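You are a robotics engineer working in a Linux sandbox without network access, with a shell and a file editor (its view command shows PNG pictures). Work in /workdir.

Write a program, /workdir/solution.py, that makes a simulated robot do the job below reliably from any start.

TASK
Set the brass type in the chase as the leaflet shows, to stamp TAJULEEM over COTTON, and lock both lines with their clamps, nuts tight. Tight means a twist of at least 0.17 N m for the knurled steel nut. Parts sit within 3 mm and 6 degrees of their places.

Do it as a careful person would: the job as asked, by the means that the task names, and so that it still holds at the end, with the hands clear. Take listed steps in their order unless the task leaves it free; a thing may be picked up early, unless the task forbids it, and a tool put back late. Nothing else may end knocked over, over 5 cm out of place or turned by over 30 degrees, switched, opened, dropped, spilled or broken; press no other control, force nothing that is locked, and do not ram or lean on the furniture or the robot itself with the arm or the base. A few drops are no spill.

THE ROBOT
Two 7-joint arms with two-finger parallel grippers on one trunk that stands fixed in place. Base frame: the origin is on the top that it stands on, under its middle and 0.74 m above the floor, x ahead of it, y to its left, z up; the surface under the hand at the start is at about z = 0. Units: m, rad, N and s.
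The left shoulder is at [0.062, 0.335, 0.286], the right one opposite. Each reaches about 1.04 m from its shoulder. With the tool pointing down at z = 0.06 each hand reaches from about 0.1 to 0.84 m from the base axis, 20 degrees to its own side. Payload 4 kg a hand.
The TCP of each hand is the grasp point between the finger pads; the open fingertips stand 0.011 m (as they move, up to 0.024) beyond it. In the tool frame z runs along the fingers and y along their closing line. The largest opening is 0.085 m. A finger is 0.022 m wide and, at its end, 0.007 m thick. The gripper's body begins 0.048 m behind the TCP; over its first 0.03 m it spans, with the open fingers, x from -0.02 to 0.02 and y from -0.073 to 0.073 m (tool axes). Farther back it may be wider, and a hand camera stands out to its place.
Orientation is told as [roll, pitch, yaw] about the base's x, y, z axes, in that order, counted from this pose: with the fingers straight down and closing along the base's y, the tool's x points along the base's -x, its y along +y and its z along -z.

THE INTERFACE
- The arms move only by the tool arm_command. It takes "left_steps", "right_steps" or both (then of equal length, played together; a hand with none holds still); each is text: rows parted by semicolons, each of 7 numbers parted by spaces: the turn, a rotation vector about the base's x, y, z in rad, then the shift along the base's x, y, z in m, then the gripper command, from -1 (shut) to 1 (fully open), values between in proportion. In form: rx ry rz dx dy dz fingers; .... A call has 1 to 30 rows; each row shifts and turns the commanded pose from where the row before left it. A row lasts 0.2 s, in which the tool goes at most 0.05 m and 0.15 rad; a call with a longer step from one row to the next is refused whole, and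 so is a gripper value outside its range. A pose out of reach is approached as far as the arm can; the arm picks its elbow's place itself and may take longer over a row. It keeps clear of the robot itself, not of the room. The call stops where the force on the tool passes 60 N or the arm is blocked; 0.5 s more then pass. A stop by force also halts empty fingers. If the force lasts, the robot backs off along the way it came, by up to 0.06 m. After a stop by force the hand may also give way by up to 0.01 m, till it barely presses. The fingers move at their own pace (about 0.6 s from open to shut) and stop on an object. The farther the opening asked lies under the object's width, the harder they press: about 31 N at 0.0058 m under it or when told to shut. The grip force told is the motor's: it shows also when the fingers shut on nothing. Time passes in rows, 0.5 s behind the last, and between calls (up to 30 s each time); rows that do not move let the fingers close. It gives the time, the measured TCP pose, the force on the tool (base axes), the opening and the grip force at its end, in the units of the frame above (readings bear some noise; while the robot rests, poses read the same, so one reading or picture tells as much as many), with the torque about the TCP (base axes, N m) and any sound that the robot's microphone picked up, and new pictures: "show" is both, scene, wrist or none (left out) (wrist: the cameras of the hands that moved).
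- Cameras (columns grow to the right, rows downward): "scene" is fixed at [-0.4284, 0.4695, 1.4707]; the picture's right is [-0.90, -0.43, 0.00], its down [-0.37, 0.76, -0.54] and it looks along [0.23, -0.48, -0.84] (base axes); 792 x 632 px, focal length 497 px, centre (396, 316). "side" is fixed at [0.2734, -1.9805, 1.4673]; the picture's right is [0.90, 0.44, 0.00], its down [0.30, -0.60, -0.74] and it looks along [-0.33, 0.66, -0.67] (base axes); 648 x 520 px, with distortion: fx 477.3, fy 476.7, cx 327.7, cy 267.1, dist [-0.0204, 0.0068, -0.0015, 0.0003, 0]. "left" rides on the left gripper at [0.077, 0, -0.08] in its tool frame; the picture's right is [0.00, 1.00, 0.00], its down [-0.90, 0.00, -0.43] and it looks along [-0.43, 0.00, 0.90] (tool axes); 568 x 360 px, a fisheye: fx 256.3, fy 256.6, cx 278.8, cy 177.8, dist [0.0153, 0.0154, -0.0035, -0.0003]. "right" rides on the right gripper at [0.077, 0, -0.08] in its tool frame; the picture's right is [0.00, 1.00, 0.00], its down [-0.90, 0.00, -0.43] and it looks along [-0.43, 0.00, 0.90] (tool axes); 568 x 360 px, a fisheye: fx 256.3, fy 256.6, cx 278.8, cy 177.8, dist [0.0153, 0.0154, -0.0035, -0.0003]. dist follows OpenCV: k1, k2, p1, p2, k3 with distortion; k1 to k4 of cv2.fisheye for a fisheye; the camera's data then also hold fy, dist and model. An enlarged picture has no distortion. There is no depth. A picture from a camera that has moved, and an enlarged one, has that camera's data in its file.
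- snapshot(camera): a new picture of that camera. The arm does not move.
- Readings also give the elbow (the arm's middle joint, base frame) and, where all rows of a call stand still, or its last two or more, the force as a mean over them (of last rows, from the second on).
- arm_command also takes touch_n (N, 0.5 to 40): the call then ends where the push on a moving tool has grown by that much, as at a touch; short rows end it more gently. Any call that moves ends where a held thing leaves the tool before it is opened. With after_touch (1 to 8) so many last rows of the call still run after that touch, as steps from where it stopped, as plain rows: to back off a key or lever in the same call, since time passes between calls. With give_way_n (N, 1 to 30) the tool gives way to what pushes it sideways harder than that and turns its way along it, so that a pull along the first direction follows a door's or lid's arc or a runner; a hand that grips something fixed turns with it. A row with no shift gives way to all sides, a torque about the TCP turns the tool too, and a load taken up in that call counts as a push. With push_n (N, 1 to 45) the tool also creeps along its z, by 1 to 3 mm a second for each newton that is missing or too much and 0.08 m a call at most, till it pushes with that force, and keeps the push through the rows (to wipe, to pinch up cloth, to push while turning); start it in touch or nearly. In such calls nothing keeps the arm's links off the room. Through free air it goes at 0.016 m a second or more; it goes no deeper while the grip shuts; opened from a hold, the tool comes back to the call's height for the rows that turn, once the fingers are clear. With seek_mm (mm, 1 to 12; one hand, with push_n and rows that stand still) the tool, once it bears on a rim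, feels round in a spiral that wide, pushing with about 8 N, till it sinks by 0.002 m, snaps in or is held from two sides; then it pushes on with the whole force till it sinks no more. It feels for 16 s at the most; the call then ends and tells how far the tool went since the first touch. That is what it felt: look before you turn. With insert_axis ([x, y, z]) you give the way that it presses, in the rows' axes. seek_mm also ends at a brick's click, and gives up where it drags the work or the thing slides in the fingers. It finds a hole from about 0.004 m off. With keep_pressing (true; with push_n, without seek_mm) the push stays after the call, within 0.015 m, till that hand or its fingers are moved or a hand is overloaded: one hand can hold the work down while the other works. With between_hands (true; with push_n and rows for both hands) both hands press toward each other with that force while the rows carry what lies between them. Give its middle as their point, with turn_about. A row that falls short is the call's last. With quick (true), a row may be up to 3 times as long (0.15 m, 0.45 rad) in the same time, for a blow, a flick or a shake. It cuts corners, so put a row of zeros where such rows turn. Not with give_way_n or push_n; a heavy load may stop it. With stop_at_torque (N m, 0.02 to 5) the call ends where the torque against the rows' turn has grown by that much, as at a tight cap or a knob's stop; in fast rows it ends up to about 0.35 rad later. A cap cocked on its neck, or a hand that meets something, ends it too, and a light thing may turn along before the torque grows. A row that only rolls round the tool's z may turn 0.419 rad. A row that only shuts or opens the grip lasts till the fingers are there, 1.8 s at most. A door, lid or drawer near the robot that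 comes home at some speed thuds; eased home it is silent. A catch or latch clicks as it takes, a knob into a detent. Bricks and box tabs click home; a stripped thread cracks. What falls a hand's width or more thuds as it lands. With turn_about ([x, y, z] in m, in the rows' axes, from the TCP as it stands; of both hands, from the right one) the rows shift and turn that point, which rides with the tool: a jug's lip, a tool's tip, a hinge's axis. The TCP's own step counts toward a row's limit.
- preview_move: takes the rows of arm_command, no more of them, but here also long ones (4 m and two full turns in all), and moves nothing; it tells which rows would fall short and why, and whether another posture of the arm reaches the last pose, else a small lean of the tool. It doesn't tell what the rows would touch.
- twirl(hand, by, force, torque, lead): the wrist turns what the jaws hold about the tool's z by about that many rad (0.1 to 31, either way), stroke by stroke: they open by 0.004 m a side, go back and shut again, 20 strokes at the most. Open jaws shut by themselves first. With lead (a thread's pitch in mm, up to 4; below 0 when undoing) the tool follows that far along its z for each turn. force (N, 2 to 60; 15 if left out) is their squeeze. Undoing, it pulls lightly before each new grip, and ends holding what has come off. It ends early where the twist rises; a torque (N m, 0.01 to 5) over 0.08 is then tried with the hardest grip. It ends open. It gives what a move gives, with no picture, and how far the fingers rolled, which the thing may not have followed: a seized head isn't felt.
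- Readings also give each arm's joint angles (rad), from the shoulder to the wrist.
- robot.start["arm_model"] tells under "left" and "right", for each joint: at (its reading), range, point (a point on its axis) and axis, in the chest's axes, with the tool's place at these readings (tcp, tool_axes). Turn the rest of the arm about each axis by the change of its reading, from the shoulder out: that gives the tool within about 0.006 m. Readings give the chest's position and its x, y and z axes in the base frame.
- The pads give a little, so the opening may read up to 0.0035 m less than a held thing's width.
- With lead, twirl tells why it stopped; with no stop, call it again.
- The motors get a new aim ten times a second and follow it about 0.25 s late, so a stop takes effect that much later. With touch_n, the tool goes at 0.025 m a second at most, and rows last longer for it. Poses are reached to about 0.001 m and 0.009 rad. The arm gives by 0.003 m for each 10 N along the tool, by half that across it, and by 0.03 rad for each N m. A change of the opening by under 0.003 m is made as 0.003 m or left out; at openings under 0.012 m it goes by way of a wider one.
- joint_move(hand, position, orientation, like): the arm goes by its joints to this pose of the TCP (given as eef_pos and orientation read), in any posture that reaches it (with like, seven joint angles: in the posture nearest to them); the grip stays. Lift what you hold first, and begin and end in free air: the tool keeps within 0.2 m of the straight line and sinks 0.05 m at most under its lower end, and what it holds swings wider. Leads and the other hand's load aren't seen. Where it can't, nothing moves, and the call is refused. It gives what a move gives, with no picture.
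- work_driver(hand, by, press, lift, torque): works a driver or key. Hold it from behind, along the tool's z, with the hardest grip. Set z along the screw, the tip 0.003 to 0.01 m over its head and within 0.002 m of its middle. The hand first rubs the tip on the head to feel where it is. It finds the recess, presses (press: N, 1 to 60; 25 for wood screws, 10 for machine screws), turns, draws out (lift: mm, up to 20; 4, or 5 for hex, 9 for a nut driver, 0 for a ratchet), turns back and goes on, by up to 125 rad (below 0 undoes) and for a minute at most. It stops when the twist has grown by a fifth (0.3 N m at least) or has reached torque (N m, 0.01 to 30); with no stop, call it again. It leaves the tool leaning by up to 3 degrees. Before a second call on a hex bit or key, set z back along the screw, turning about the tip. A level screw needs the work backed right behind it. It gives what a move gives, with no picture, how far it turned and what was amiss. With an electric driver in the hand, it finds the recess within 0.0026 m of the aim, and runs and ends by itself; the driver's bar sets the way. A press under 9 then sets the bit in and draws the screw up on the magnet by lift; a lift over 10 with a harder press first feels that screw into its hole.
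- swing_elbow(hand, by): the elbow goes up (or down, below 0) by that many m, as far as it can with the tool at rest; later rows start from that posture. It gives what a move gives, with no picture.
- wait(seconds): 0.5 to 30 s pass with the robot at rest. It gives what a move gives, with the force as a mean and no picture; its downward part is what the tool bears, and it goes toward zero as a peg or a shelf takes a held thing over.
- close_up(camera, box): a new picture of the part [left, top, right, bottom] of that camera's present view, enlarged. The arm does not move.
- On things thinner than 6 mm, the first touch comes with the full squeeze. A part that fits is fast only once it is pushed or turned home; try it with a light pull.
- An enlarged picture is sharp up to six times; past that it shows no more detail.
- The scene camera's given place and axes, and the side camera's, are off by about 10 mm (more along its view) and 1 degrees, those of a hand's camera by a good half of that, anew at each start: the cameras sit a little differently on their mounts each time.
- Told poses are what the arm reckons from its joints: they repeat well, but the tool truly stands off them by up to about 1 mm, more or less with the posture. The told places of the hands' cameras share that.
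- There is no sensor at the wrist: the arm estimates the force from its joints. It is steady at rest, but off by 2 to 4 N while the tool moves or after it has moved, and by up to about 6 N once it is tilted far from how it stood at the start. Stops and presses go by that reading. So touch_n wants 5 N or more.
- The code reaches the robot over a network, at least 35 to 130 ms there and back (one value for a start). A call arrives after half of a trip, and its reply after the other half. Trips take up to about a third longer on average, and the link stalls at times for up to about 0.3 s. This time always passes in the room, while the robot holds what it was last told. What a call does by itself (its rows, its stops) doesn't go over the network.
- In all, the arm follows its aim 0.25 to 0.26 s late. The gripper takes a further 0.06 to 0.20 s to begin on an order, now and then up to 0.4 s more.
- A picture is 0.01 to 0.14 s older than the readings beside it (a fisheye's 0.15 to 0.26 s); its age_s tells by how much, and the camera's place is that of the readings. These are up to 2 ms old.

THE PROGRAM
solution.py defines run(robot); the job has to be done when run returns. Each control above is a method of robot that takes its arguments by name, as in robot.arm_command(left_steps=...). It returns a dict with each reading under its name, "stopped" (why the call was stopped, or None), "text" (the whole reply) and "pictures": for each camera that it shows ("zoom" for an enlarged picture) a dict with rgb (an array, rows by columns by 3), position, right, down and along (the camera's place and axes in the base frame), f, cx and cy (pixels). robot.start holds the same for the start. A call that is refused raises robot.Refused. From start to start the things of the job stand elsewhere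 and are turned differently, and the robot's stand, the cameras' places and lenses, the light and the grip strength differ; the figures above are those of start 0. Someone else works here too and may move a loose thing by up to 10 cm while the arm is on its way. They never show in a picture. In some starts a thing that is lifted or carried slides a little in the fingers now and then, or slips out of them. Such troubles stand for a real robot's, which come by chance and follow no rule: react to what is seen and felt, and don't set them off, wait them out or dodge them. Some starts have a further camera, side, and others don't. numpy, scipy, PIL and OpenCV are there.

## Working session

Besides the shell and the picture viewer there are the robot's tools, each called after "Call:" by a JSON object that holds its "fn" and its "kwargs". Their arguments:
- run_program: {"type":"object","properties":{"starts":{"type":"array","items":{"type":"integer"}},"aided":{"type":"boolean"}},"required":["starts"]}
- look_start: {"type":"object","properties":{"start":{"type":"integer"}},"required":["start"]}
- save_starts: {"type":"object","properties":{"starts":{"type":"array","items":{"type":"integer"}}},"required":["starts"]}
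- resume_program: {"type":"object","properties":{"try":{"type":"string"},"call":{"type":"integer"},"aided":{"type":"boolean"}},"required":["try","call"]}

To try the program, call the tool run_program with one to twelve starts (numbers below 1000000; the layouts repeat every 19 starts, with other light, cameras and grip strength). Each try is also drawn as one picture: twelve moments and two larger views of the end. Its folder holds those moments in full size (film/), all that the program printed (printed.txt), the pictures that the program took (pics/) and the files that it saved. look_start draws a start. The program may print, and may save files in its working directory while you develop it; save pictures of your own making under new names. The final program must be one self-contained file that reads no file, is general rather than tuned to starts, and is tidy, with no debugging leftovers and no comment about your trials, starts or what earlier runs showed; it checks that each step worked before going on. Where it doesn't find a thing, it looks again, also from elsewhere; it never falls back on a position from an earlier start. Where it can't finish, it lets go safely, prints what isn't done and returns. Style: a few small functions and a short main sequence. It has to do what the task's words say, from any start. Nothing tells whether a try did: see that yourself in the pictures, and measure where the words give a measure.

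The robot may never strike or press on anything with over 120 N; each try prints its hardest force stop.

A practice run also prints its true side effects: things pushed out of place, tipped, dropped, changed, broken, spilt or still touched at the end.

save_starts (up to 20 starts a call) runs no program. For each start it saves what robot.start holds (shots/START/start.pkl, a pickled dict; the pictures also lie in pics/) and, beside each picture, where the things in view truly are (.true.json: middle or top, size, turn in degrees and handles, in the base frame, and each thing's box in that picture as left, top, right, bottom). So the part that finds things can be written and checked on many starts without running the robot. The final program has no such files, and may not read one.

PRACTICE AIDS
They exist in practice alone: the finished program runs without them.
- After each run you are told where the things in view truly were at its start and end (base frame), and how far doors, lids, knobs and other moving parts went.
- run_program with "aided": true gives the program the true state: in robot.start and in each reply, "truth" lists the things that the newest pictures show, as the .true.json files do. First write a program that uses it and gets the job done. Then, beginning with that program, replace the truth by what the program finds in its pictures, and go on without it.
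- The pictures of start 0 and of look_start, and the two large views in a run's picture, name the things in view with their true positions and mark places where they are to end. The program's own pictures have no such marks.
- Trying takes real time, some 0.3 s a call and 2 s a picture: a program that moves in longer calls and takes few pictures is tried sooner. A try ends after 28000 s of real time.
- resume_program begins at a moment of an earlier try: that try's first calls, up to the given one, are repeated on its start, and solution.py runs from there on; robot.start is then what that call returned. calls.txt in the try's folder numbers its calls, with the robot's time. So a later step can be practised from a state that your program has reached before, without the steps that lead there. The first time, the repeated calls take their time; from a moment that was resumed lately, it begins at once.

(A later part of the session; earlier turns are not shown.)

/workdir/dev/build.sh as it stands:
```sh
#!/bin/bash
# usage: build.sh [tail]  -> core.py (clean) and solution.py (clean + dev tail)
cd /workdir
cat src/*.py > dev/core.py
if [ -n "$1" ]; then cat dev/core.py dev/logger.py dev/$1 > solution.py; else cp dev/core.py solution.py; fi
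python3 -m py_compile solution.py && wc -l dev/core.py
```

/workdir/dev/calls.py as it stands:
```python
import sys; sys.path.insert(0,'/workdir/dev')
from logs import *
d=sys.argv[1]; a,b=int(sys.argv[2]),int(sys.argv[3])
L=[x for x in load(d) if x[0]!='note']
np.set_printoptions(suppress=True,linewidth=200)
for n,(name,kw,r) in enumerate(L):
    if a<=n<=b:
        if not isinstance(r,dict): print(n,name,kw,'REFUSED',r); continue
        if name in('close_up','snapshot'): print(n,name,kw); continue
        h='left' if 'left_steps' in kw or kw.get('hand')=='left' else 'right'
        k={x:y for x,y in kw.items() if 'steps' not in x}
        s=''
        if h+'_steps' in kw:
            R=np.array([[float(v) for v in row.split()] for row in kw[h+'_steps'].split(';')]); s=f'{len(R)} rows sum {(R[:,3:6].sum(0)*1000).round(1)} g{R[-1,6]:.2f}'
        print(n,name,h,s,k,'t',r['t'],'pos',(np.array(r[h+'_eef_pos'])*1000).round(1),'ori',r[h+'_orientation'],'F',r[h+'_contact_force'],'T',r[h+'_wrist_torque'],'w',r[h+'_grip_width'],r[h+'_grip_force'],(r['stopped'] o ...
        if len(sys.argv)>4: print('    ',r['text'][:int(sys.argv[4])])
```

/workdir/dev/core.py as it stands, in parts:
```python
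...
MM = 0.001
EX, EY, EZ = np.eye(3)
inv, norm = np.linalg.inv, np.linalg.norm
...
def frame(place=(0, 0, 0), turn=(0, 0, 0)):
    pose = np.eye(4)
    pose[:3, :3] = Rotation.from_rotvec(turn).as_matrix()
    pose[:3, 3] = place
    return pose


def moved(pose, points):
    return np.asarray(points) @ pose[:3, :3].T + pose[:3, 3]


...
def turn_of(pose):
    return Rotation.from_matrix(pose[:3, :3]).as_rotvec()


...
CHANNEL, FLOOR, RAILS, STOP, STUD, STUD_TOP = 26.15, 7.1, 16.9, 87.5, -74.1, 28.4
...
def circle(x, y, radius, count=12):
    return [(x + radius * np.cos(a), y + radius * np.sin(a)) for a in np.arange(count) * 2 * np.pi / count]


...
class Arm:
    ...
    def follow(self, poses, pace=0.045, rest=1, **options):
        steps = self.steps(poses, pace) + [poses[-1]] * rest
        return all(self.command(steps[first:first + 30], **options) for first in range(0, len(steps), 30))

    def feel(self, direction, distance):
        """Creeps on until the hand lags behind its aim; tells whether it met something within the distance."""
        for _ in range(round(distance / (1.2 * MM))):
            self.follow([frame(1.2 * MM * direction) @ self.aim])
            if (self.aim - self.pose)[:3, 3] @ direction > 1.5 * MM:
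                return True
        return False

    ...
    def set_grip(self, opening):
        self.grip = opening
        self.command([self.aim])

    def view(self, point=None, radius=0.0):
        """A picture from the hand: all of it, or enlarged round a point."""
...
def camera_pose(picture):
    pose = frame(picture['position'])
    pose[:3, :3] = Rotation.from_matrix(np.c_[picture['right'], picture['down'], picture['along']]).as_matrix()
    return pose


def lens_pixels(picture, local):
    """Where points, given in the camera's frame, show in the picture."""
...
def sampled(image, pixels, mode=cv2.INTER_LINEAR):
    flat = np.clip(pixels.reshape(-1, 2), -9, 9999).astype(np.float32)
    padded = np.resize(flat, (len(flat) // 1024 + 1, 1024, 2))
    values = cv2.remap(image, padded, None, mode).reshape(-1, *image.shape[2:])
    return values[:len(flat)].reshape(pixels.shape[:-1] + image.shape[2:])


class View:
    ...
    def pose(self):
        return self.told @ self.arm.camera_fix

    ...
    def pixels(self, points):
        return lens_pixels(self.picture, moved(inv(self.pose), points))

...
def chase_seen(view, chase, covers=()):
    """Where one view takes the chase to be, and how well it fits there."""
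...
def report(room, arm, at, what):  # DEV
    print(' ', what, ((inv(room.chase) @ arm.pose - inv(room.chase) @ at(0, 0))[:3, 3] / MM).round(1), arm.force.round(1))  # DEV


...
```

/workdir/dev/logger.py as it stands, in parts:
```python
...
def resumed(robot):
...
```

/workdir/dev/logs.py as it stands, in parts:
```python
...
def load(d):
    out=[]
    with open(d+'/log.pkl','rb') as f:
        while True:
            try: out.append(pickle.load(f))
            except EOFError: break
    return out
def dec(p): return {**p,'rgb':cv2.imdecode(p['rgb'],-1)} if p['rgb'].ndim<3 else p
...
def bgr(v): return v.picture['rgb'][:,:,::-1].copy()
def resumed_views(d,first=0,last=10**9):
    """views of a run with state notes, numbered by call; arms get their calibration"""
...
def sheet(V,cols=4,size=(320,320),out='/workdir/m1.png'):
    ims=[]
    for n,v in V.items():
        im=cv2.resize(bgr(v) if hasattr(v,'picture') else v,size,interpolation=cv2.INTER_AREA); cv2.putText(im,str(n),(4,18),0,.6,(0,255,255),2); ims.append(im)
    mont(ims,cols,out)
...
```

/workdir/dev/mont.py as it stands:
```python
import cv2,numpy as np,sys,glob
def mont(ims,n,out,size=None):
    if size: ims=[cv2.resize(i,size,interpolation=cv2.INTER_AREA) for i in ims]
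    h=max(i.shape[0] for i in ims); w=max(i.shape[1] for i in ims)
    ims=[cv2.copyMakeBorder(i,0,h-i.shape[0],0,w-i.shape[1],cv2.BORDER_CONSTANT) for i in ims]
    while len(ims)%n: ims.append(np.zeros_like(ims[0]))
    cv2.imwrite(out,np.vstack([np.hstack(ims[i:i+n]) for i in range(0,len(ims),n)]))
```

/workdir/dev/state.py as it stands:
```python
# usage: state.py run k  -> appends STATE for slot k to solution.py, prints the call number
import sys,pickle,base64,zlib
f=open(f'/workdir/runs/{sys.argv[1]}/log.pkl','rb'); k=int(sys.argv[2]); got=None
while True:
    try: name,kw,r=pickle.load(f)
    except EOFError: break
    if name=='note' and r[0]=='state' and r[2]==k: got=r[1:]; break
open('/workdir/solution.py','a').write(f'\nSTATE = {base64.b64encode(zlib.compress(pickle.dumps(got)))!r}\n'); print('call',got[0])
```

View /workdir/m1.png

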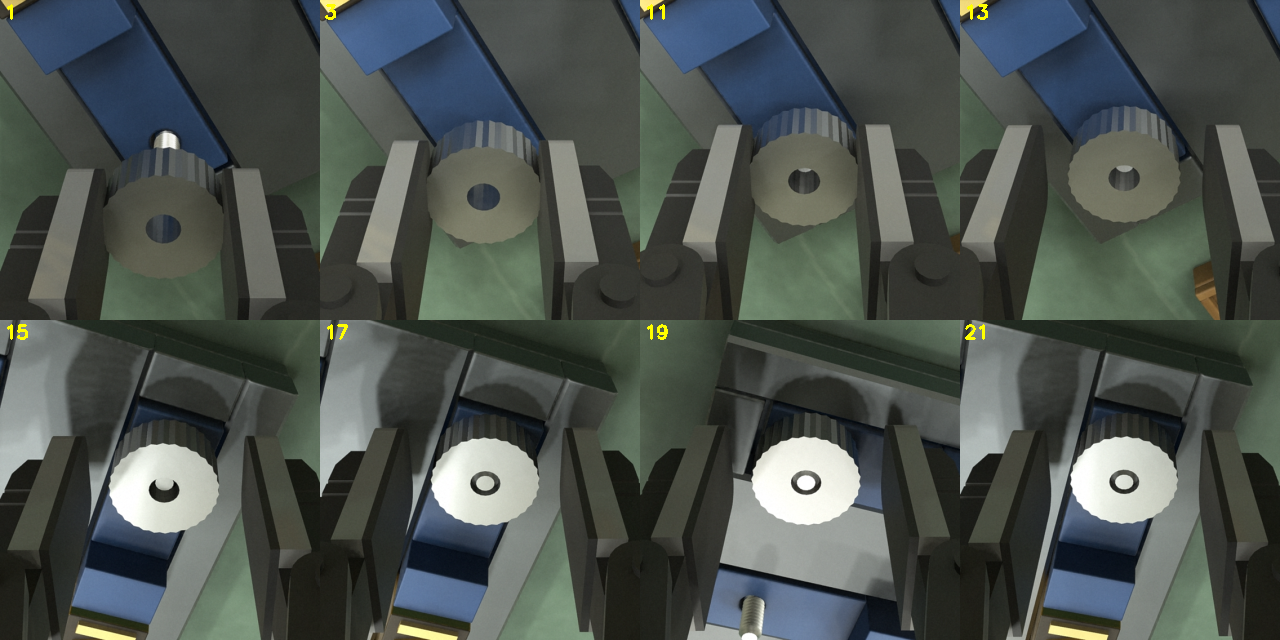

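```bash
cd /workdir && cat > dev/exp3.py <<'E'


def run(robot):
    room, _ = resumed(robot); robot = room.robot; arm = room.arms[0]; arm.aim = arm.pose
    def nut():
        r = robot.close_up(camera='left', box=[230, 150, 330, 250])
        return [t['yaw'] for t in r.get('truth', []) if 'nut' in t['name'] and t['centre'][2] > 0.015]
    print(nut(), robot.start['left_wrist_torque'])
    arm.set_grip(0); print(arm.opening, robot.last['left_grip_force'], robot.last['left_wrist_torque'], nut())
    for step in [0.01] * 6 + [0.02] * 5 + [0.05] * 5 + [-0.01] * 3:
        arm.follow([arm.aim @ frame(turn=step * EZ)], rest=2); r = robot.last
        print(step, r['left_orientation'][2], r['left_wrist_torque'][2], r['left_grip_width'], nut(), [l for l in r['text'].split('\n') if 'sound' in l or 'heard' in l])
E
bash dev/build.sh exp3.py && python3 dev/state.py 014_start2 100
```

```text
1296 dev/core.py
call 660
```

Call:
{"fn": "resume_program", "kwargs": {"try": "015_start2", "call": 679, "aided": true}}

```text
start 2: the program ran to its end; ended at 1129 s after 41 calls; force stops 0; side effects: type nut0 is still touched; picture: runs/016_start2/film.png
truly, at the start (base frame, m): brass t letter middle [0.207, -0.195, 0.012], turned -105.0 degrees; brass a letter middle [0.234, -0.091, 0.012], turned -72.0 degrees; brass j letter middle [0.266, 0.024, 0.012], turned -152.0 degrees; brass u letter middle [0.442, -0.275, 0.012], turned 156.0 degrees; brass l letter middle [0.173, 0.164, 0.012], turned 35.0 degrees; brass e letter middle [0.454, 0.011, 0.012], turned 76.0 degrees; brass e letter middle [0.196, 0.046, 0.012], turned 165.0 degrees; brass m letter middle [0.254, 0.218, 0.012], turned 4.0 degrees; blue wedge clamp middle [0.13, 0.244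, 0.01], turned -16.0 degrees; blank spacer middle [0.44, 0.185, 0.01], turned -45.0 degrees; brass c letter middle [0.402, 0.503, 0.012], turned -153.0 degrees; brass o letter middle [0.316, -0.195, 0.02], turned 49.0 degrees; brass t letter middle [0.365, 0.385, 0.02], turned 34.0 degrees; brass t letter middle [0.341, -0.145, 0.022], turned 95.0 degrees; brass o letter middle [0.209, 0.004, 0.012], turned 148.0 degrees; brass n letter middle [0.444, -0.044, 0.012], turned 72.0 degrees
truly, at the end (base frame, m): brass t letter middle [0.381, 0.001, 0.02], turned -90.0 degrees; brass a letter middle [0.381, 0.016, 0.02], turned -90.0 degrees; brass j letter middle [0.381, 0.03, 0.02], turned -90.0 degrees; brass u letter middle [0.381, 0.043, 0.02], turned -90.0 degrees; brass l letter middle [0.381, 0.057, 0.02], turned -90.0 degrees; brass e letter middle [0.381, 0.07, 0.02], turned -90.0 degrees; brass e letter middle [0.381, 0.083, 0.02], turned -90.0 degrees; brass m letter middle [0.381, 0.1, 0.02], turned -90.0 degrees; blue wedge clamp middle [0.329, 0.139, 0.018], turned -91.0 degrees; blank spacer middle [0.329, -0.001, 0.018], turned 90.0 degrees; brass c letter middle [0.329, 0.012, 0.02], turned -90.0 degrees; brass o letter middle [0.329, 0.074, 0.02], turned 90.0 degrees; brass t letter middle [0.329, 0.058, 0.02], turned -90.0 degrees; brass t letter middle [0.329, 0.044, 0.02], turned -90.0 degrees; brass o letter middle [0.329, 0.028, 0.02], turned 90.0 degrees; brass n letter middle [0.329, 0.09, 0.02], turned 90.0 degrees
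[] [0.0, 0.0, 0.0]
0.0229 21.8 [-0.04, 0.11, 0.14] []
0.01 -2.845 0.24 0.0229 [] []
0.01 -2.852 0.28 0.0229 [] []
0.01 -2.866 0.18 0.0232 [] []
0.01 -2.871 0.4 0.0232 [] []
0.01 -2.883 0.21 0.0232 [] []
0.01 -2.889 0.33 0.0232 [] []
0.02 -2.911 0.15 0.0232 [] []
0.02 -2.934 0.11 0.0236 [] []
0.02 -2.955 0.13 0.0236 [] []
0.02 -2.969 0.26 0.0236 [] []
0.02 -2.995 0.29 0.0236 [] []
0.05 -3.044 0.2 0.0239 [] []
0.05 -3.093 0.25 0.0239 [] []
0.05 3.135 0.27 0.0239 [] []
0.05 3.086 0.24 0.0239 [] []
0.05 3.035 0.16 0.0236 [] []
-0.01 3.04 0.15 0.0239 [] []
-0.01 3.047 0.12 0.0239 [] []
-0.01 3.063 0.1 0.0239 [] []
```

```bash
cd /workdir && python3 - <<'E'
import sys; sys.path.insert(0,'/workdir/dev')
from logs import *
L=load('runs/016_start2')
P=[(n,r) for n,(name,k,r) in enumerate(L) if name=='close_up']
print([[t['name'][:14] for t in r.get('truth',[])] for n,r in P[:1]+P[-1:]], P[0][1].keys())
sheet({n:dec(r['pictures']['zoom'])['rgb'][:,:,::-1].copy() for n,r in [P[i] for i in (0,1,4,7,12,14,17,20)]},4,(320,320))
E
```

```text
[['brass t letter', 'brass a letter', 'brass j letter', 'brass u letter', 'brass l letter', 'brass e letter', 'brass e letter', 'brass m letter', 'blue wedge cla', 'blank spacer', 'brass c letter', 'brass o letter', 'brass t letter', 'brass t letter', 'brass o letter', 'brass n letter'], ['brass t letter', 'brass a letter', 'brass j letter', 'brass u letter', 'brass l letter', 'brass e letter', 'brass e letter', 'brass m letter', 'blue wedge cla', 'blank spacer', 'brass c letter', 'brass o letter', 'brass t letter', 'brass t letter', 'brass o letter', 'brass n letter']] dict_keys(['stopped', 'text', '5.47 times; it has an f, cx and cy of its own', 'truth', 'pictures'])
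```

View /workdir/m1.png

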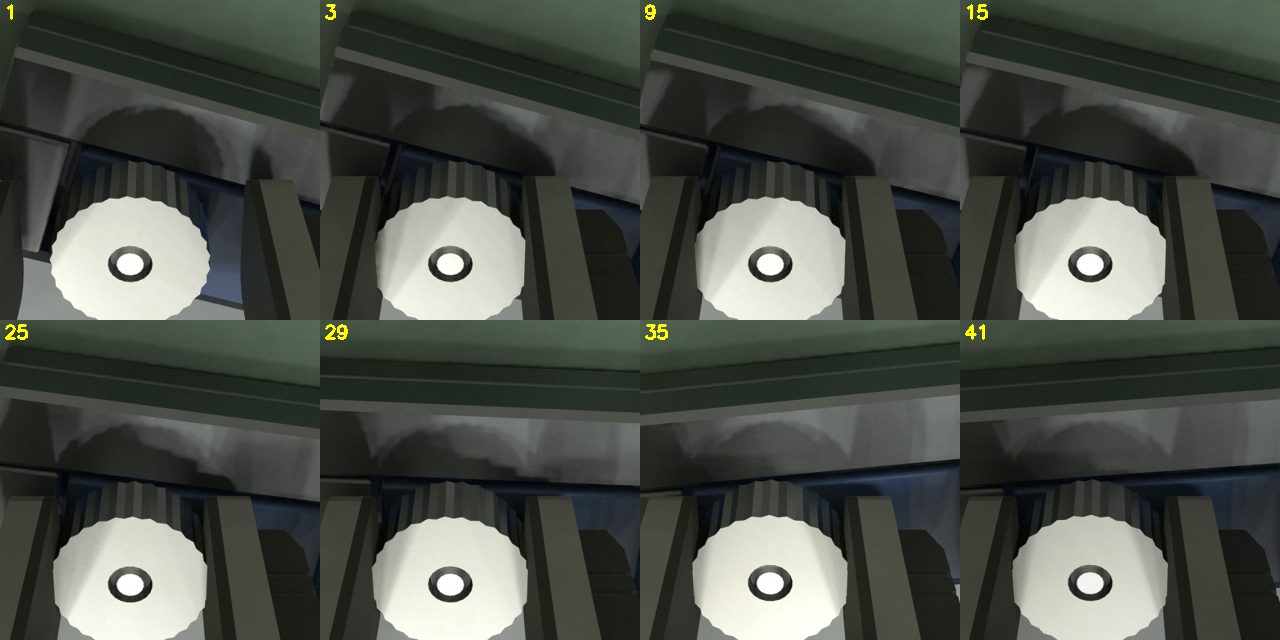

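```bash
cd /workdir && cat > dev/t25.py <<'E'
import sys; sys.path.insert(0,'/workdir/dev')
from logs import *
L=load(sys.argv[1]); st=[r for n,k,r in load('runs/014_start2') if n=='note' and r[0]=='state'][-1][3]
fix=st['arms'][0]['camera_fix']; chase=st['room'][2]; last=None
for name,k,r in L[1:]:
    if name in('arm_command','twirl'): last=r
    if name!='close_up': continue
    p=dec(r['pictures']['zoom']); cam=camera_pose(p)@fix; g=cv2.GaussianBlur(p['rgb'][:,:,1].astype(np.float32),(0,0),1)
    c=moved(chase,np.array([STUD,CHANNEL,28.9])*MM); a=np.arange(720)*np.pi/360; rs=np.arange(9,15,.05)*MM
    for it in range(3):
        pts=c+np.stack([np.outer(np.cos(a),rs),np.outer(np.sin(a),rs),np.zeros((720,len(rs)))],-1)
        pr=sampled(g,lens_pixels(p,moved(inv(cam),pts))); R=rs[np.argmin(np.diff(pr,axis=1),axis=1)]
        c=c+[2*np.mean(R*np.cos(a)),2*np.mean(R*np.sin(a)),0]
    d=cam[:3,3]-c; w=np.abs(np.cos(a-np.arctan2(d[1],d[0])))>.6
    H={n:np.sum(((R-R[w].mean())*np.exp(-1j*n*a))[w])/w.sum()*2 for n in range(16,40)}; n=max(H,key=lambda n:abs(H[n]))
    print(last and round(np.degrees(last['left_orientation'][2]),1),last and last['left_wrist_torque'][2],last and last['left_grip_width'],'R',round(R[w].mean()/MM,2),n,round(abs(H[n])/MM,2),'nut angle mod 15:',round(-np.degrees(np.angle(H[24]))/24,1))
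E
python3 dev/t25.py runs/016_start2; python3 dev/t25.py runs/015_start2 | tail -3
```

```text
None None None R 11.96 18 0.19 nut angle mod 15: -4.7
-162.8 0.14 0.0229 R 11.98 18 0.17 nut angle mod 15: -6.3
-163.0 0.24 0.0229 R 11.98 18 0.15 nut angle mod 15: -7.1
-163.4 0.28 0.0229 R 11.98 18 0.16 nut angle mod 15: 7.0
-164.2 0.18 0.0232 R 12.0 30 0.15 nut angle mod 15: 6.0
-164.5 0.4 0.0232 R 11.97 30 0.15 nut angle mod 15: 6.1
-165.2 0.21 0.0232 R 11.94 30 0.19 nut angle mod 15: 6.7
-165.5 0.33 0.0232 R 11.97 30 0.19 nut angle mod 15: 4.4
-166.8 0.15 0.0232 R 11.9 30 0.19 nut angle mod 15: 1.0
-168.1 0.11 0.0236 R 11.86 30 0.18 nut angle mod 15: -2.8
-169.3 0.13 0.0236 R 11.84 17 0.17 nut angle mod 15: -3.9
-170.1 0.26 0.0236 R 11.86 17 0.17 nut angle mod 15: -4.7
-171.6 0.29 0.0236 R 11.92 18 0.17 nut angle mod 15: -5.7
-174.4 0.2 0.0239 R 11.82 17 0.18 nut angle mod 15: 5.5
-177.2 0.25 0.0239 R 11.91 18 0.19 nut angle mod 15: 0.8
179.6 0.27 0.0239 R 11.98 18 0.2 nut angle mod 15: 6.7
176.8 0.24 0.0239 R 12.03 18 0.19 nut angle mod 15: 4.2
173.9 0.16 0.0236 R 11.99 18 0.18 nut angle mod 15: 1.8
174.2 0.15 0.0239 R 12.02 18 0.18 nut angle mod 15: 2.0
174.6 0.12 0.0239 R 12.01 18 0.18 nut angle mod 15: 2.4
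175.5 0.1 0.0239 R 12.0 18 0.18 nut angle mod 15: 3.2
-71.4 0.06 0.0353 R 11.93 30 0.13 nut angle mod 15: -3.7
-162.8 0.1 0.0353 R 11.93 30 0.13 nut angle mod 15: -2.3
-75.0 0.13 0.0353 R 11.91 30 0.13 nut angle mod 15: 5.3
```

```bash
cd /workdir && sed -i "s|'nut angle mod 15:',round(-np.degrees(np.angle(H\[24\]))/24,1))|'mod 20:',round(-np.degrees(np.angle(H[18]))/18,1),'mod 12:',round(-np.degrees(np.angle(H[30]))/30,1))|" dev/t25.py && python3 dev/t25.py runs/016_start2; python3 dev/t25.py runs/015_start2 | tail -3
```

```text
None None None R 11.96 18 0.19 mod 20: -3.3 mod 12: -2.7
-162.8 0.14 0.0229 R 11.98 18 0.17 mod 20: -2.7 mod 12: -2.5
-163.0 0.24 0.0229 R 11.98 18 0.15 mod 20: -3.0 mod 12: -3.0
-163.4 0.28 0.0229 R 11.98 18 0.16 mod 20: -3.4 mod 12: -3.3
-164.2 0.18 0.0232 R 12.0 30 0.15 mod 20: -3.9 mod 12: -3.9
-164.5 0.4 0.0232 R 11.97 30 0.15 mod 20: -4.2 mod 12: -4.0
-165.2 0.21 0.0232 R 11.94 30 0.19 mod 20: -4.7 mod 12: -3.9
-165.5 0.33 0.0232 R 11.97 30 0.19 mod 20: -5.7 mod 12: -4.8
-166.8 0.15 0.0232 R 11.9 30 0.19 mod 20: -6.6 mod 12: -5.3
-168.1 0.11 0.0236 R 11.86 30 0.18 mod 20: -7.7 mod 12: -5.7
-169.3 0.13 0.0236 R 11.84 17 0.17 mod 20: -8.9 mod 12: 5.6
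-170.1 0.26 0.0236 R 11.86 17 0.17 mod 20: -9.7 mod 12: 5.0
-171.6 0.29 0.0236 R 11.92 18 0.17 mod 20: 8.7 mod 12: 4.0
-174.4 0.2 0.0239 R 11.82 17 0.18 mod 20: 5.7 mod 12: -2.0
-177.2 0.25 0.0239 R 11.91 18 0.19 mod 20: 2.6 mod 12: -4.3
179.6 0.27 0.0239 R 11.98 18 0.2 mod 20: -0.3 mod 12: 5.8
176.8 0.24 0.0239 R 12.03 18 0.19 mod 20: -3.1 mod 12: 4.3
173.9 0.16 0.0236 R 11.99 18 0.18 mod 20: -6.2 mod 12: -1.4
174.2 0.15 0.0239 R 12.02 18 0.18 mod 20: -6.0 mod 12: -1.6
174.6 0.12 0.0239 R 12.01 18 0.18 mod 20: -5.4 mod 12: 2.5
175.5 0.1 0.0239 R 12.0 18 0.18 mod 20: -4.5 mod 12: 3.3
-71.4 0.06 0.0353 R 11.93 30 0.13 mod 20: 1.3 mod 12: 1.2
-162.8 0.1 0.0353 R 11.93 30 0.13 mod 20: -8.6 mod 12: -5.1
-75.0 0.13 0.0353 R 11.91 30 0.13 mod 20: 9.2 mod 12: 5.6
```

```bash
cd /workdir && cat > dev/exp3.py <<'E'


def run(robot):
    room, _ = resumed(robot); robot = room.robot; arm = room.arms[0]; arm.aim = arm.pose; arm.grip = 0.0353
    def turn(step, pic=True):
        arm.follow([arm.aim @ frame(turn=step * EZ)], rest=2); r = robot.last
        if pic: robot.close_up(camera='left', box=[230, 165, 330, 265])
        else: print(step, r['left_orientation'][2], r['left_wrist_torque'], r['left_contact_force'])
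        if len(r['text'].split('\n')) > 21: print(r['text'].split('\n')[-2:])
    for step in [0.05, 0.1, 0.1, 0.02, 0.02, -0.05, -0.1, -0.1, -0.3, -0.3, 0.1]: turn(step, False)
    print(robot.last['text'].split('\n')[-5:])
    arm.set_grip(0)
    for step in [0.1] * 22 + [-0.05] * 4: turn(step)
E
bash dev/build.sh exp3.py && python3 dev/state.py 014_start2 100
```

```text
1296 dev/core.py
call 660
```

Call:
{"fn": "resume_program", "kwargs": {"try": "015_start2", "call": 679}}

```text
start 2: the program ran to its end; ended at 1151 s after 64 calls; force stops 0; side effects: type nut0 is still touched; picture: runs/017_start2/film.png
truly, at the start (base frame, m): brass t letter middle [0.207, -0.195, 0.012], turned -105.0 degrees; brass a letter middle [0.234, -0.091, 0.012], turned -72.0 degrees; brass j letter middle [0.266, 0.024, 0.012], turned -152.0 degrees; brass u letter middle [0.442, -0.275, 0.012], turned 156.0 degrees; brass l letter middle [0.173, 0.164, 0.012], turned 35.0 degrees; brass e letter middle [0.454, 0.011, 0.012], turned 76.0 degrees; brass e letter middle [0.196, 0.046, 0.012], turned 165.0 degrees; brass m letter middle [0.254, 0.218, 0.012], turned 4.0 degrees; blue wedge clamp middle [0.13, 0.244, 0.01], turned -16.0 degrees; blank spacer middle [0.44, 0.185, 0.01], turned -45.0 degrees; brass c letter middle [0.402, 0.503, 0.012], turned -153.0 degrees; brass o letter middle [0.316, -0.195, 0.02], turned 49.0 degrees; brass t letter middle [0.365, 0.385, 0.02], turned 34.0 degrees; brass t letter middle [0.341, -0.145, 0.022], turned 95.0 degrees; brass o letter middle [0.209, 0.004, 0.012], turned 148.0 degrees; brass n letter middle [0.444, -0.044, 0.012], turned 72.0 degrees
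truly, at the end (base frame, m): brass t letter middle [0.381, 0.001, 0.02], turned -90.0 degrees; brass a letter middle [0.381, 0.016, 0.02], turned -90.0 degrees; brass j letter middle [0.381, 0.03, 0.02], turned -90.0 degrees; brass u letter middle [0.381, 0.043, 0.02], turned -90.0 degrees; brass l letter middle [0.381, 0.057, 0.02], turned -90.0 degrees; brass e letter middle [0.381, 0.07, 0.02], turned -90.0 degrees; brass e letter middle [0.381, 0.083, 0.02], turned -90.0 degrees; brass m letter middle [0.381, 0.1, 0.02], turned -90.0 degrees; blue wedge clamp middle [0.329, 0.139, 0.018], turned -91.0 degrees; blank spacer middle [0.329, -0.001, 0.018], turned 90.0 degrees; blank spacer middle [0.329, 0.104, 0.018], turned -90.0 degrees; blue wedge clamp middle [0.381, 0.138, 0.018], turned -90.0 degrees; knurled steel nut middle [0.381, 0.155, 0.024], turned 18.0 degrees; knurled steel nut middle [0.229, 0.124, 0.005], turned 84.0 degrees; steel chase middle [0.355, 0.081, 0.015], turned -90.0 degrees; type leaflet middle [0.592, 0.037, 0.133], turned -89.0 degrees
], [0.0, 1.0, 0.0], [0.0, 0.0, 1.0]]']
['chest position: [0.0, -0.0, 0.2858]', 'chest axes: [[1.0, 0.0, 0.0], [0.0, 1.0, 0.0], [0.0, 0.0, 1.0]]']
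['chest position: [0.0, -0.0, 0.2858]', 'chest axes: [[1.0, 0.0, 0.0], [0.0, 1.0, 0.0], [0.0, 0.0, 1.0]]']
['chest position: [0.0, -0.0, 0.2858]', 'chest axes: [[1.0, 0.0, 0.0], [0.0, 1.0, 0.0], [0.0, 0.0, 1.0]]']
['chest position: [0.0, -0.0, 0.2858]', 'chest axes: [[1.0, 0.0, 0.0], [0.0, 1.0, 0.0], [0.0, 0.0, 1.0]]']
['chest position: [0.0, -0.0, 0.2858]', 'chest axes: [[1.0, 0.0, 0.0], [0.0, 1.0, 0.0], [0.0, 0.0, 1.0]]']
['chest position: [0.0, -0.0, 0.2858]', 'chest axes: [[1.0, 0.0, 0.0], [0.0, 1.0, 0.0], [0.0, 0.0, 1.0]]']
['chest position: [0.0, -0.0, 0.2858]', 'chest axes: [[1.0, 0.0, 0.0], [0.0, 1.0, 0.0], [0.0, 0.0, 1.0]]']
['chest position: [0.0, -0.0, 0.2858]', 'chest axes: [[1.0, 0.0, 0.0], [0.0, 1.0, 0.0], [0.0, 0.0, 1.0]]']
['chest position: [0.0, -0.0, 0.2858]', 'chest axes: [[1.0, 0.0, 0.0], [0.0, 1.0, 0.0], [0.0, 0.0, 1.0]]']
['chest position: [0.0, -0.0, 0.2858]', 'chest axes: [[1.0, 0.0, 0.0], [0.0, 1.0, 0.0], [0.0, 0.0, 1.0]]']
['chest position: [0.0, -0.0, 0.2858]', 'chest axes: [[1.0, 0.0, 0.0], [0.0, 1.0, 0.0], [0.0, 0.0, 1.0]]']
['chest position: [0.0, -0.0, 0.2858]', 'chest axes: [[1.0, 0.0, 0.0], [0.0, 1.0, 0.0], [0.0, 0.0, 1.0]]']
['chest position: [0.0, -0.0, 0.2858]', 'chest axes: [[1.0, 0.0, 0.0], [0.0, 1.0, 0.0], [0.0, 0.0, 1.0]]']
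['chest position: [0.0, -0.0, 0.2858]', 'chest axes: [[1.0, 0.0, 0.0], [0.0, 1.0, 0.0], [0.0, 0.0, 1.0]]']
['chest position: [0.0, -0.0, 0.2858]', 'chest axes: [[1.0, 0.0, 0.0], [0.0, 1.0, 0.0], [0.0, 0.0, 1.0]]']
['chest position: [0.0, -0.0, 0.2858]', 'chest axes: [[1.0, 0.0, 0.0], [0.0, 1.0, 0.0], [0.0, 0.0, 1.0]]']
['chest position: [0.0, -0.0, 0.2858]', 'chest axes: [[1.0, 0.0, 0.0], [0.0, 1.0, 0.0], [0.0, 0.0, 1.0]]']
['chest position: [0.0, -0.0, 0.2858]', 'chest axes: [[1.0, 0.0, 0.0], [0.0, 1.0, 0.0], [0.0, 0.0, 1.0]]']
['chest position: [0.0, -0.0, 0.2858]', 'chest axes: [[1.0, 0.0, 0.0], [0.0, 1.0, 0.0], [0.0, 0.0, 1.0]]']
['chest position: [0.0, -0.0, 0.2858]', 'chest axes: [[1.0, 0.0, 0.0], [0.0, 1.0, 0.0], [0.0, 0.0, 1.0]]']
['chest position: [0.0, -0.0, 0.2858]', 'chest axes: [[1.0, 0.0, 0.0], [0.0, 1.0, 0.0], [0.0, 0.0, 1.0]]']
['chest position: [0.0, -0.0, 0.2858]', 'chest axes: [[1.0, 0.0, 0.0], [0.0, 1.0, 0.0], [0.0, 0.0, 1.0]]']
['chest position: [0.0, -0.0, 0.2858]', 'chest axes: [[1.0, 0.0, 0.0], [0.0, 1.0, 0.0], [0.0, 0.0, 1.0]]']
```

```bash
cd /workdir && sed -i "s|'R',round(R\[w\].mean()/MM,2),n,round(abs(H\[n\])/MM,2),|last and last['left_contact_force'],last and last['left_eef_pos'],|" dev/t25.py && python3 dev/t25.py runs/017_start2
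```

```text
-141.7 0.24 0.0239 [1.2, 1.4, 0.6] [0.3819, 0.1557, 0.0439] mod 20: 4.7 mod 12: -4.5
-147.6 0.06 0.0239 [-0.4, 0.9, -0.4] [0.3815, 0.1553, 0.0439] mod 20: -0.3 mod 12: -5.8
-153.5 0.13 0.0236 [-0.5, 1.0, -0.4] [0.3818, 0.1555, 0.0438] mod 20: -6.1 mod 12: -4.2
-159.2 0.21 0.0232 [-0.4, -0.3, 0.4] [0.3812, 0.1551, 0.0441] mod 20: -9.7 mod 12: -4.6
-164.7 0.3 0.0232 [-0.1, 1.6, -0.1] [0.3821, 0.1555, 0.0441] mod 20: 4.1 mod 12: -5.2
-170.5 0.44 0.0236 [-0.6, 0.3, 1.1] [0.382, 0.1553, 0.0441] mod 20: -3.8 mod 12: -5.3
-176.2 0.26 0.0239 [-0.7, 1.1, 0.5] [0.3819, 0.1552, 0.044] mod 20: 0.5 mod 12: -5.3
177.9 0.33 0.0239 [0.1, 0.5, -1.2] [0.3819, 0.1552, 0.044] mod 20: 4.2 mod 12: -5.4
172.0 0.21 0.0236 [-0.2, 1.5, -0.8] [0.3815, 0.1552, 0.0439] mod 20: 7.9 mod 12: -5.3
166.3 0.06 0.0232 [-2.8, 1.3, -1.3] [0.3816, 0.1551, 0.0439] mod 20: -8.1 mod 12: -5.4
161.1 0.3 0.0229 [-1.2, -1.9, -0.5] [0.3819, 0.1551, 0.044] mod 20: -4.2 mod 12: -5.4
155.1 0.34 0.0236 [0.9, -1.2, 0.5] [0.382, 0.155, 0.044] mod 20: -1.6 mod 12: -5.5
149.3 0.39 0.0239 [0.0, -2.2, 1.0] [0.3813, 0.1553, 0.0439] mod 20: 2.6 mod 12: -5.4
143.6 0.26 0.0239 [-1.2, -0.7, 0.9] [0.3813, 0.1553, 0.0439] mod 20: 6.7 mod 12: -5.5
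137.6 0.13 0.0236 [-0.7, 1.2, -0.8] [0.3813, 0.1552, 0.0439] mod 20: 10.0 mod 12: -5.5
131.9 0.02 0.0232 [-1.9, -0.3, -0.9] [0.3813, 0.1552, 0.0439] mod 20: -5.3 mod 12: -5.8
126.3 0.28 0.0229 [0.5, -0.8, 0.7] [0.3814, 0.1551, 0.0439] mod 20: -2.5 mod 12: -5.2
120.8 0.34 0.0232 [0.1, -0.3, 2.0] [0.3813, 0.1553, 0.0439] mod 20: -0.9 mod 12: 5.8
115.2 0.3 0.0236 [-1.1, 0.5, 1.8] [0.3814, 0.1551, 0.0439] mod 20: 6.5 mod 12: 5.9
109.1 0.14 0.0239 [-1.1, 0.6, 0.5] [0.3814, 0.1552, 0.0439] mod 20: 8.2 mod 12: -6.0
103.4 0.07 0.0239 [-1.6, 2.5, 0.2] [0.3814, 0.1551, 0.0439] mod 20: -6.4 mod 12: 5.8
97.8 0.3 0.0236 [-1.4, 0.8, 1.6] [0.3813, 0.1555, 0.0439] mod 20: -4.7 mod 12: -5.6
100.0 0.09 0.0236 [-2.0, 0.1, 1.2] [0.3814, 0.1552, 0.0439] mod 20: -5.7 mod 12: 5.9
103.3 0.09 0.0239 [-0.7, 1.1, 2.3] [0.3812, 0.1556, 0.0439] mod 20: -6.5 mod 12: 5.7
105.8 0.0 0.0239 [0.2, 1.0, 1.9] [0.3814, 0.1552, 0.0439] mod 20: -8.2 mod 12: 5.7
108.8 -0.03 0.0239 [0.6, 0.4, -1.0] [0.3814, 0.1551, 0.0439] mod 20: 7.5 mod 12: -5.8
```

```bash
cd /workdir && grep -v chest runs/017_start2/printed.txt | head -12; python3 - <<'E'
import sys; sys.path.insert(0,'/workdir/dev')
from logs import *
import glob
for d in sorted(glob.glob('runs/00[67]*')):
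    L=load(d); print(d,max(r[h+'_grip_force'] for n,k,r in L if isinstance(r,dict) and 'left_grip_force' in r for h in('left','right')))
E
```

```text
0.05 -2.887 [-0.03, 0.15, 0.08] [0.5, 0.2, -0.4]
0.1 -2.988 [0.04, 0.11, 0.12] [0.2, 0.0, 1.4]
0.1 -3.089 [0.24, -0.03, 0.02] [-0.5, -1.0, -0.8]
0.02 -3.107 [0.19, 0.12, 0.01] [0.3, -1.3, -1.0]
0.02 -3.129 [0.1, -0.02, 0.05] [-0.9, -0.4, -0.7]
-0.05 -3.082 [0.09, -0.15, 0.06] [-1.3, -0.1, 0.6]
-0.1 -2.983 [-0.1, -0.14, 0.07] [-1.5, 1.3, -0.3]
-0.1 -2.881 [0.23, -0.13, 0.07] [-1.3, -0.5, -0.5]
-0.3 -2.578 [-0.13, -0.03, 0.09] [-0.6, 0.9, 0.6]
-0.3 -2.278 [0.19, -0.07, 0.07] [-0.7, -0.9, -0.3]
0.1 -2.377 [0.1, 0.01, 0.06] [-0.2, 0.0, 0.8]
runs/006_start1 0.2
runs/006_start3 0.3
runs/007_start0 0.3
runs/007_start4 0.2
runs/007_start6 0.2
runs/007_start7 0.2
runs/007_start9 0.3
```

```bash
cd /workdir && cat > dev/exp2.py <<'E'


def run(robot):
    room, _ = resumed(robot); robot = room.robot; arm = room.arms[0]
    tool = np.array([[-0.49583, -0.86841, -0.00273, 0.38138], [-0.86841, 0.49584, -0.00075, 0.15535], [0.002, 0.002, -1.0, 0.04531], [0.0, 0.0, 0.0, 1.0]])
    tool = frame(tool[:3, 3], turn_of(tool))
    at = lambda x, z, y=0: frame(MM * (x * room.chase[:3, 0] + y * room.chase[:3, 1] + z * EZ)) @ tool
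    for x, y in [(r * c, r * s) for r in (1, 1.7, 2.4) for c, s in ((1, 0), (-1, 0), (0, 1), (0, -1))]:
        arm.follow([at(x, 13.5, y)]); before = ((inv(room.chase) @ arm.pose - inv(room.chase) @ at(0, 0))[:3, 3] / MM).round(1)
        arm.feel(-EZ, 9 * MM); report(room, arm, at, before)
        arm.follow([at(x, 13.5, y)])
    arm.view(moved(tool, [0, 0, 0.01]), 0.035)
E
bash dev/build.sh exp2.py && python3 dev/state.py 014_start2 100; python3 dev/calls.py runs/014_start2 36 47 | cut -c1-150
```

```text
1296 dev/core.py
call 660
36 arm_command left 26 rows sum [139.1 117.9  20.7] g-1.00 {} t 746.1 pos [382.2 124.5  77.9] ori [0.002, 0.003, -1.567] F [-2.1, 0.5, -2.0] T [-0.19,
37 close_up {'camera': 'left', 'box': [174, 97, 364, 287]}
38 close_up {'camera': 'left', 'box': [106, 0, 434, 274]}
39 arm_command left 2 rows sum [-0.3 -1.5 -5.7] g-1.00 {} t 747.4 pos [382.1 123.   71.9] ori [0.002, 0.002, -1.569] F [-1.9, -0.3, 0.0] T [0.04, -0.2
40 arm_command left 2 rows sum [  0.   0. -26.] g-1.00 {'touch_n': 8} t 749.2 pos [381.5 123.   45.3] ori [0.0, 0.004, -1.568] F [0.0, -0.3, 0.1] T [0
41 arm_command left 2 rows sum [ 0.   0.  -1.2] g-1.00 {} t 750.2 pos [381.4 123.   45.3] ori [0.002, 0.004, -1.568] F [0.5, -0.8, 1.5] T [0.33, 0.16,
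42 arm_command left 2 rows sum [ 0.   0.  -1.2] g-1.00 {} t 751.2 pos [381.5 123.   45.3] ori [0.0, 0.004, -1.568] F [-0.7, 0.6, 4.8] T [0.4, 0.19, 0.
43 arm_command left 2 rows sum [ 0.   0.  -1.2] g-1.00 {} t 752.2 pos [381.4 123.   45.3] ori [0.002, 0.002, -1.568] F [-0.4, -0.2, 6.4] T [0.31, 0.15
44 arm_command left 1 rows sum [0. 0. 0.] g-0.27 {} t 753.6 pos [381.5 123.   45.3] ori [0.002, 0.002, -1.568] F [1.6, -1.5, 1.9] T [0.33, 0.14, 0.26]
45 arm_command left 3 rows sum [ 0.2 -0.4 37.6] g-0.27 {} t 754.8 pos [382.5 122.1  79.7] ori [0.002, 0.002, -1.568] F [0.3, 1.1, -0.2] T [-0.13, -0.0
46 close_up {'camera': 'left', 'box': [106, 0, 434, 274]}
47 close_up {'camera': 'left', 'box': [192, 84, 346, 238]}
```

Call:
{"fn": "resume_program", "kwargs": {"try": "014_start2", "call": 660}}

```text
start 2: the program ran to its end; ended at 950 s after 72 calls; force stops 0; side effects: type nut0 is still touched; picture: runs/018_start2/film.png
truly, at the start (base frame, m): brass t letter middle [0.207, -0.195, 0.012], turned -105.0 degrees; brass a letter middle [0.234, -0.091, 0.012], turned -72.0 degrees; brass j letter middle [0.266, 0.024, 0.012], turned -152.0 degrees; brass u letter middle [0.442, -0.275, 0.012], turned 156.0 degrees; brass l letter middle [0.173, 0.164, 0.012], turned 35.0 degrees; brass e letter middle [0.454, 0.011, 0.012], turned 76.0 degrees; brass e letter middle [0.196, 0.046, 0.012], turned 165.0 degrees; brass m letter middle [0.254, 0.218, 0.012], turned 4.0 degrees; blue wedge clamp middle [0.13, 0.244, 0.01], turned -16.0 degrees; blank spacer middle [0.44, 0.185, 0.01], turned -45.0 degrees; brass c letter middle [0.402, 0.503, 0.012], turned -153.0 degrees; brass o letter middle [0.316, -0.195, 0.02], turned 49.0 degrees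; brass t letter middle [0.365, 0.385, 0.02], turned 34.0 degrees; brass t letter middle [0.341, -0.145, 0.022], turned 95.0 degrees; brass o letter middle [0.209, 0.004, 0.012], turned 148.0 degrees; brass n letter middle [0.444, -0.044, 0.012], turned 72.0 degrees
truly, at the end (base frame, m): brass t letter middle [0.381, 0.001, 0.02], turned -90.0 degrees; brass a letter middle [0.381, 0.016, 0.02], turned -90.0 degrees; brass j letter middle [0.381, 0.03, 0.02], turned -90.0 degrees; brass u letter middle [0.381, 0.044, 0.02], turned -90.0 degrees; brass l letter middle [0.381, 0.058, 0.02], turned -90.0 degrees; brass e letter middle [0.381, 0.07, 0.02], turned -90.0 degrees; brass e letter middle [0.381, 0.084, 0.02], turned -90.0 degrees; brass m letter middle [0.381, 0.1, 0.02], turned -90.0 degrees; blue wedge clamp middle [0.329, 0.139, 0.018], turned -90.0 degrees; blank spacer middle [0.329, -0.001, 0.018], turned 90.0 degrees; brass c letter middle [0.329, 0.012, 0.02], turned -90.0 degrees; brass o letter middle [0.329, 0.074, 0.02], turned 90.0 degrees; brass t letter middle [0.329, 0.058, 0.02], turned -90.0 degrees; brass t letter middle [0.329, 0.044, 0.02], turned -90.0 degrees; brass o letter middle [0.329, 0.028, 0.02], turned 90.0 degrees; brass n letter middle [0.329, 0.09, 0.02], turned 90.0 degrees
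  [ 1.9 -0.5 13.6] [0.2 0.  6.8] [-2.8  5.9  3.4]
  [-0.6 -0.2 13.4] [-0.2 -0.1  8.2] [-1.8 -0.9  5.6]
  [ 0.3  0.6 13.1] [0.1 0.  8.6] [-2.7  3.2  5.9]
  [ 0.4 -0.8 13.5] [ 0.  -0.5  8.8] [ 0.2 -0.1  6.6]
  [ 1.8  0.3 13. ] [ 1.8  0.6 13. ] [0.  1.8 4.8]
  [-1.3 -0.1 13.3] [-0.5 -0.2  9.1] [-1.  -2.8  2.5]
  [ 0.2  1.2 13.2] [ 0.3  1.5 13.2] [0.1 0.9 5. ]
  [-0.1 -1.2 13.2] [ 0.  -0.6  9.4] [2.  1.1 4.8]
  [ 2.2 -0.2 13.1] [ 2.2 -0.2 13.1] [-2.9  1.8  5.3]
  [-2.2 -0.3 13.2] [-2.1 -0.2 13.2] [-2.1  1.2  5. ]
  [ 0.2  2.  13.4] [ 0.3  2.  13.4] [-2.3  2.2  5.3]
  [ 0.  -2.2 13.2] [ 0.1 -2.1 13.1] [-0.8  1.4  4.4]
```

```bash
cd /workdir && cat > dev/t26.py <<'E'
import sys; sys.path.insert(0,'/workdir/dev')
from logs import *
room,V=resumed_views('runs/011_start2',0,27); ims={}
for n,v in V.items():
    if v.picture['rgb'].shape[:2]==(360,568) and n<3: continue
    ch,fit=chase_seen(v,room.chase)
    if fit<.4: continue
    c=moved(ch,np.array([STUD,CHANNEL,20])*MM); p=v.pixels(c); s=v.picture['f']/norm(c-v.pose[:3,3])*MM; k=320/(34*s)
    M=np.array([[k,0,160-k*p[0]],[0,k,160-k*p[1]]]); im=cv2.warpAffine(bgr(v),M,(320,320),flags=cv2.INTER_CUBIC)
    for z,r,col in[(28.4,2.35,(0,0,255)),(30.3,2.35,(0,255,0)),(7.1,3,(255,0,0))]:
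        for q in v.pixels(moved(ch,np.array([(*xy,z) for xy in circle(STUD,CHANNEL,r)])*MM)): cv2.circle(im,tuple(np.int32(M@[*q,1])),1,col,-1)
    ims[n]=im
sheet(dict(list(ims.items())[:8]))
E
python3 dev/t26.py
```

```text
(no output)
```

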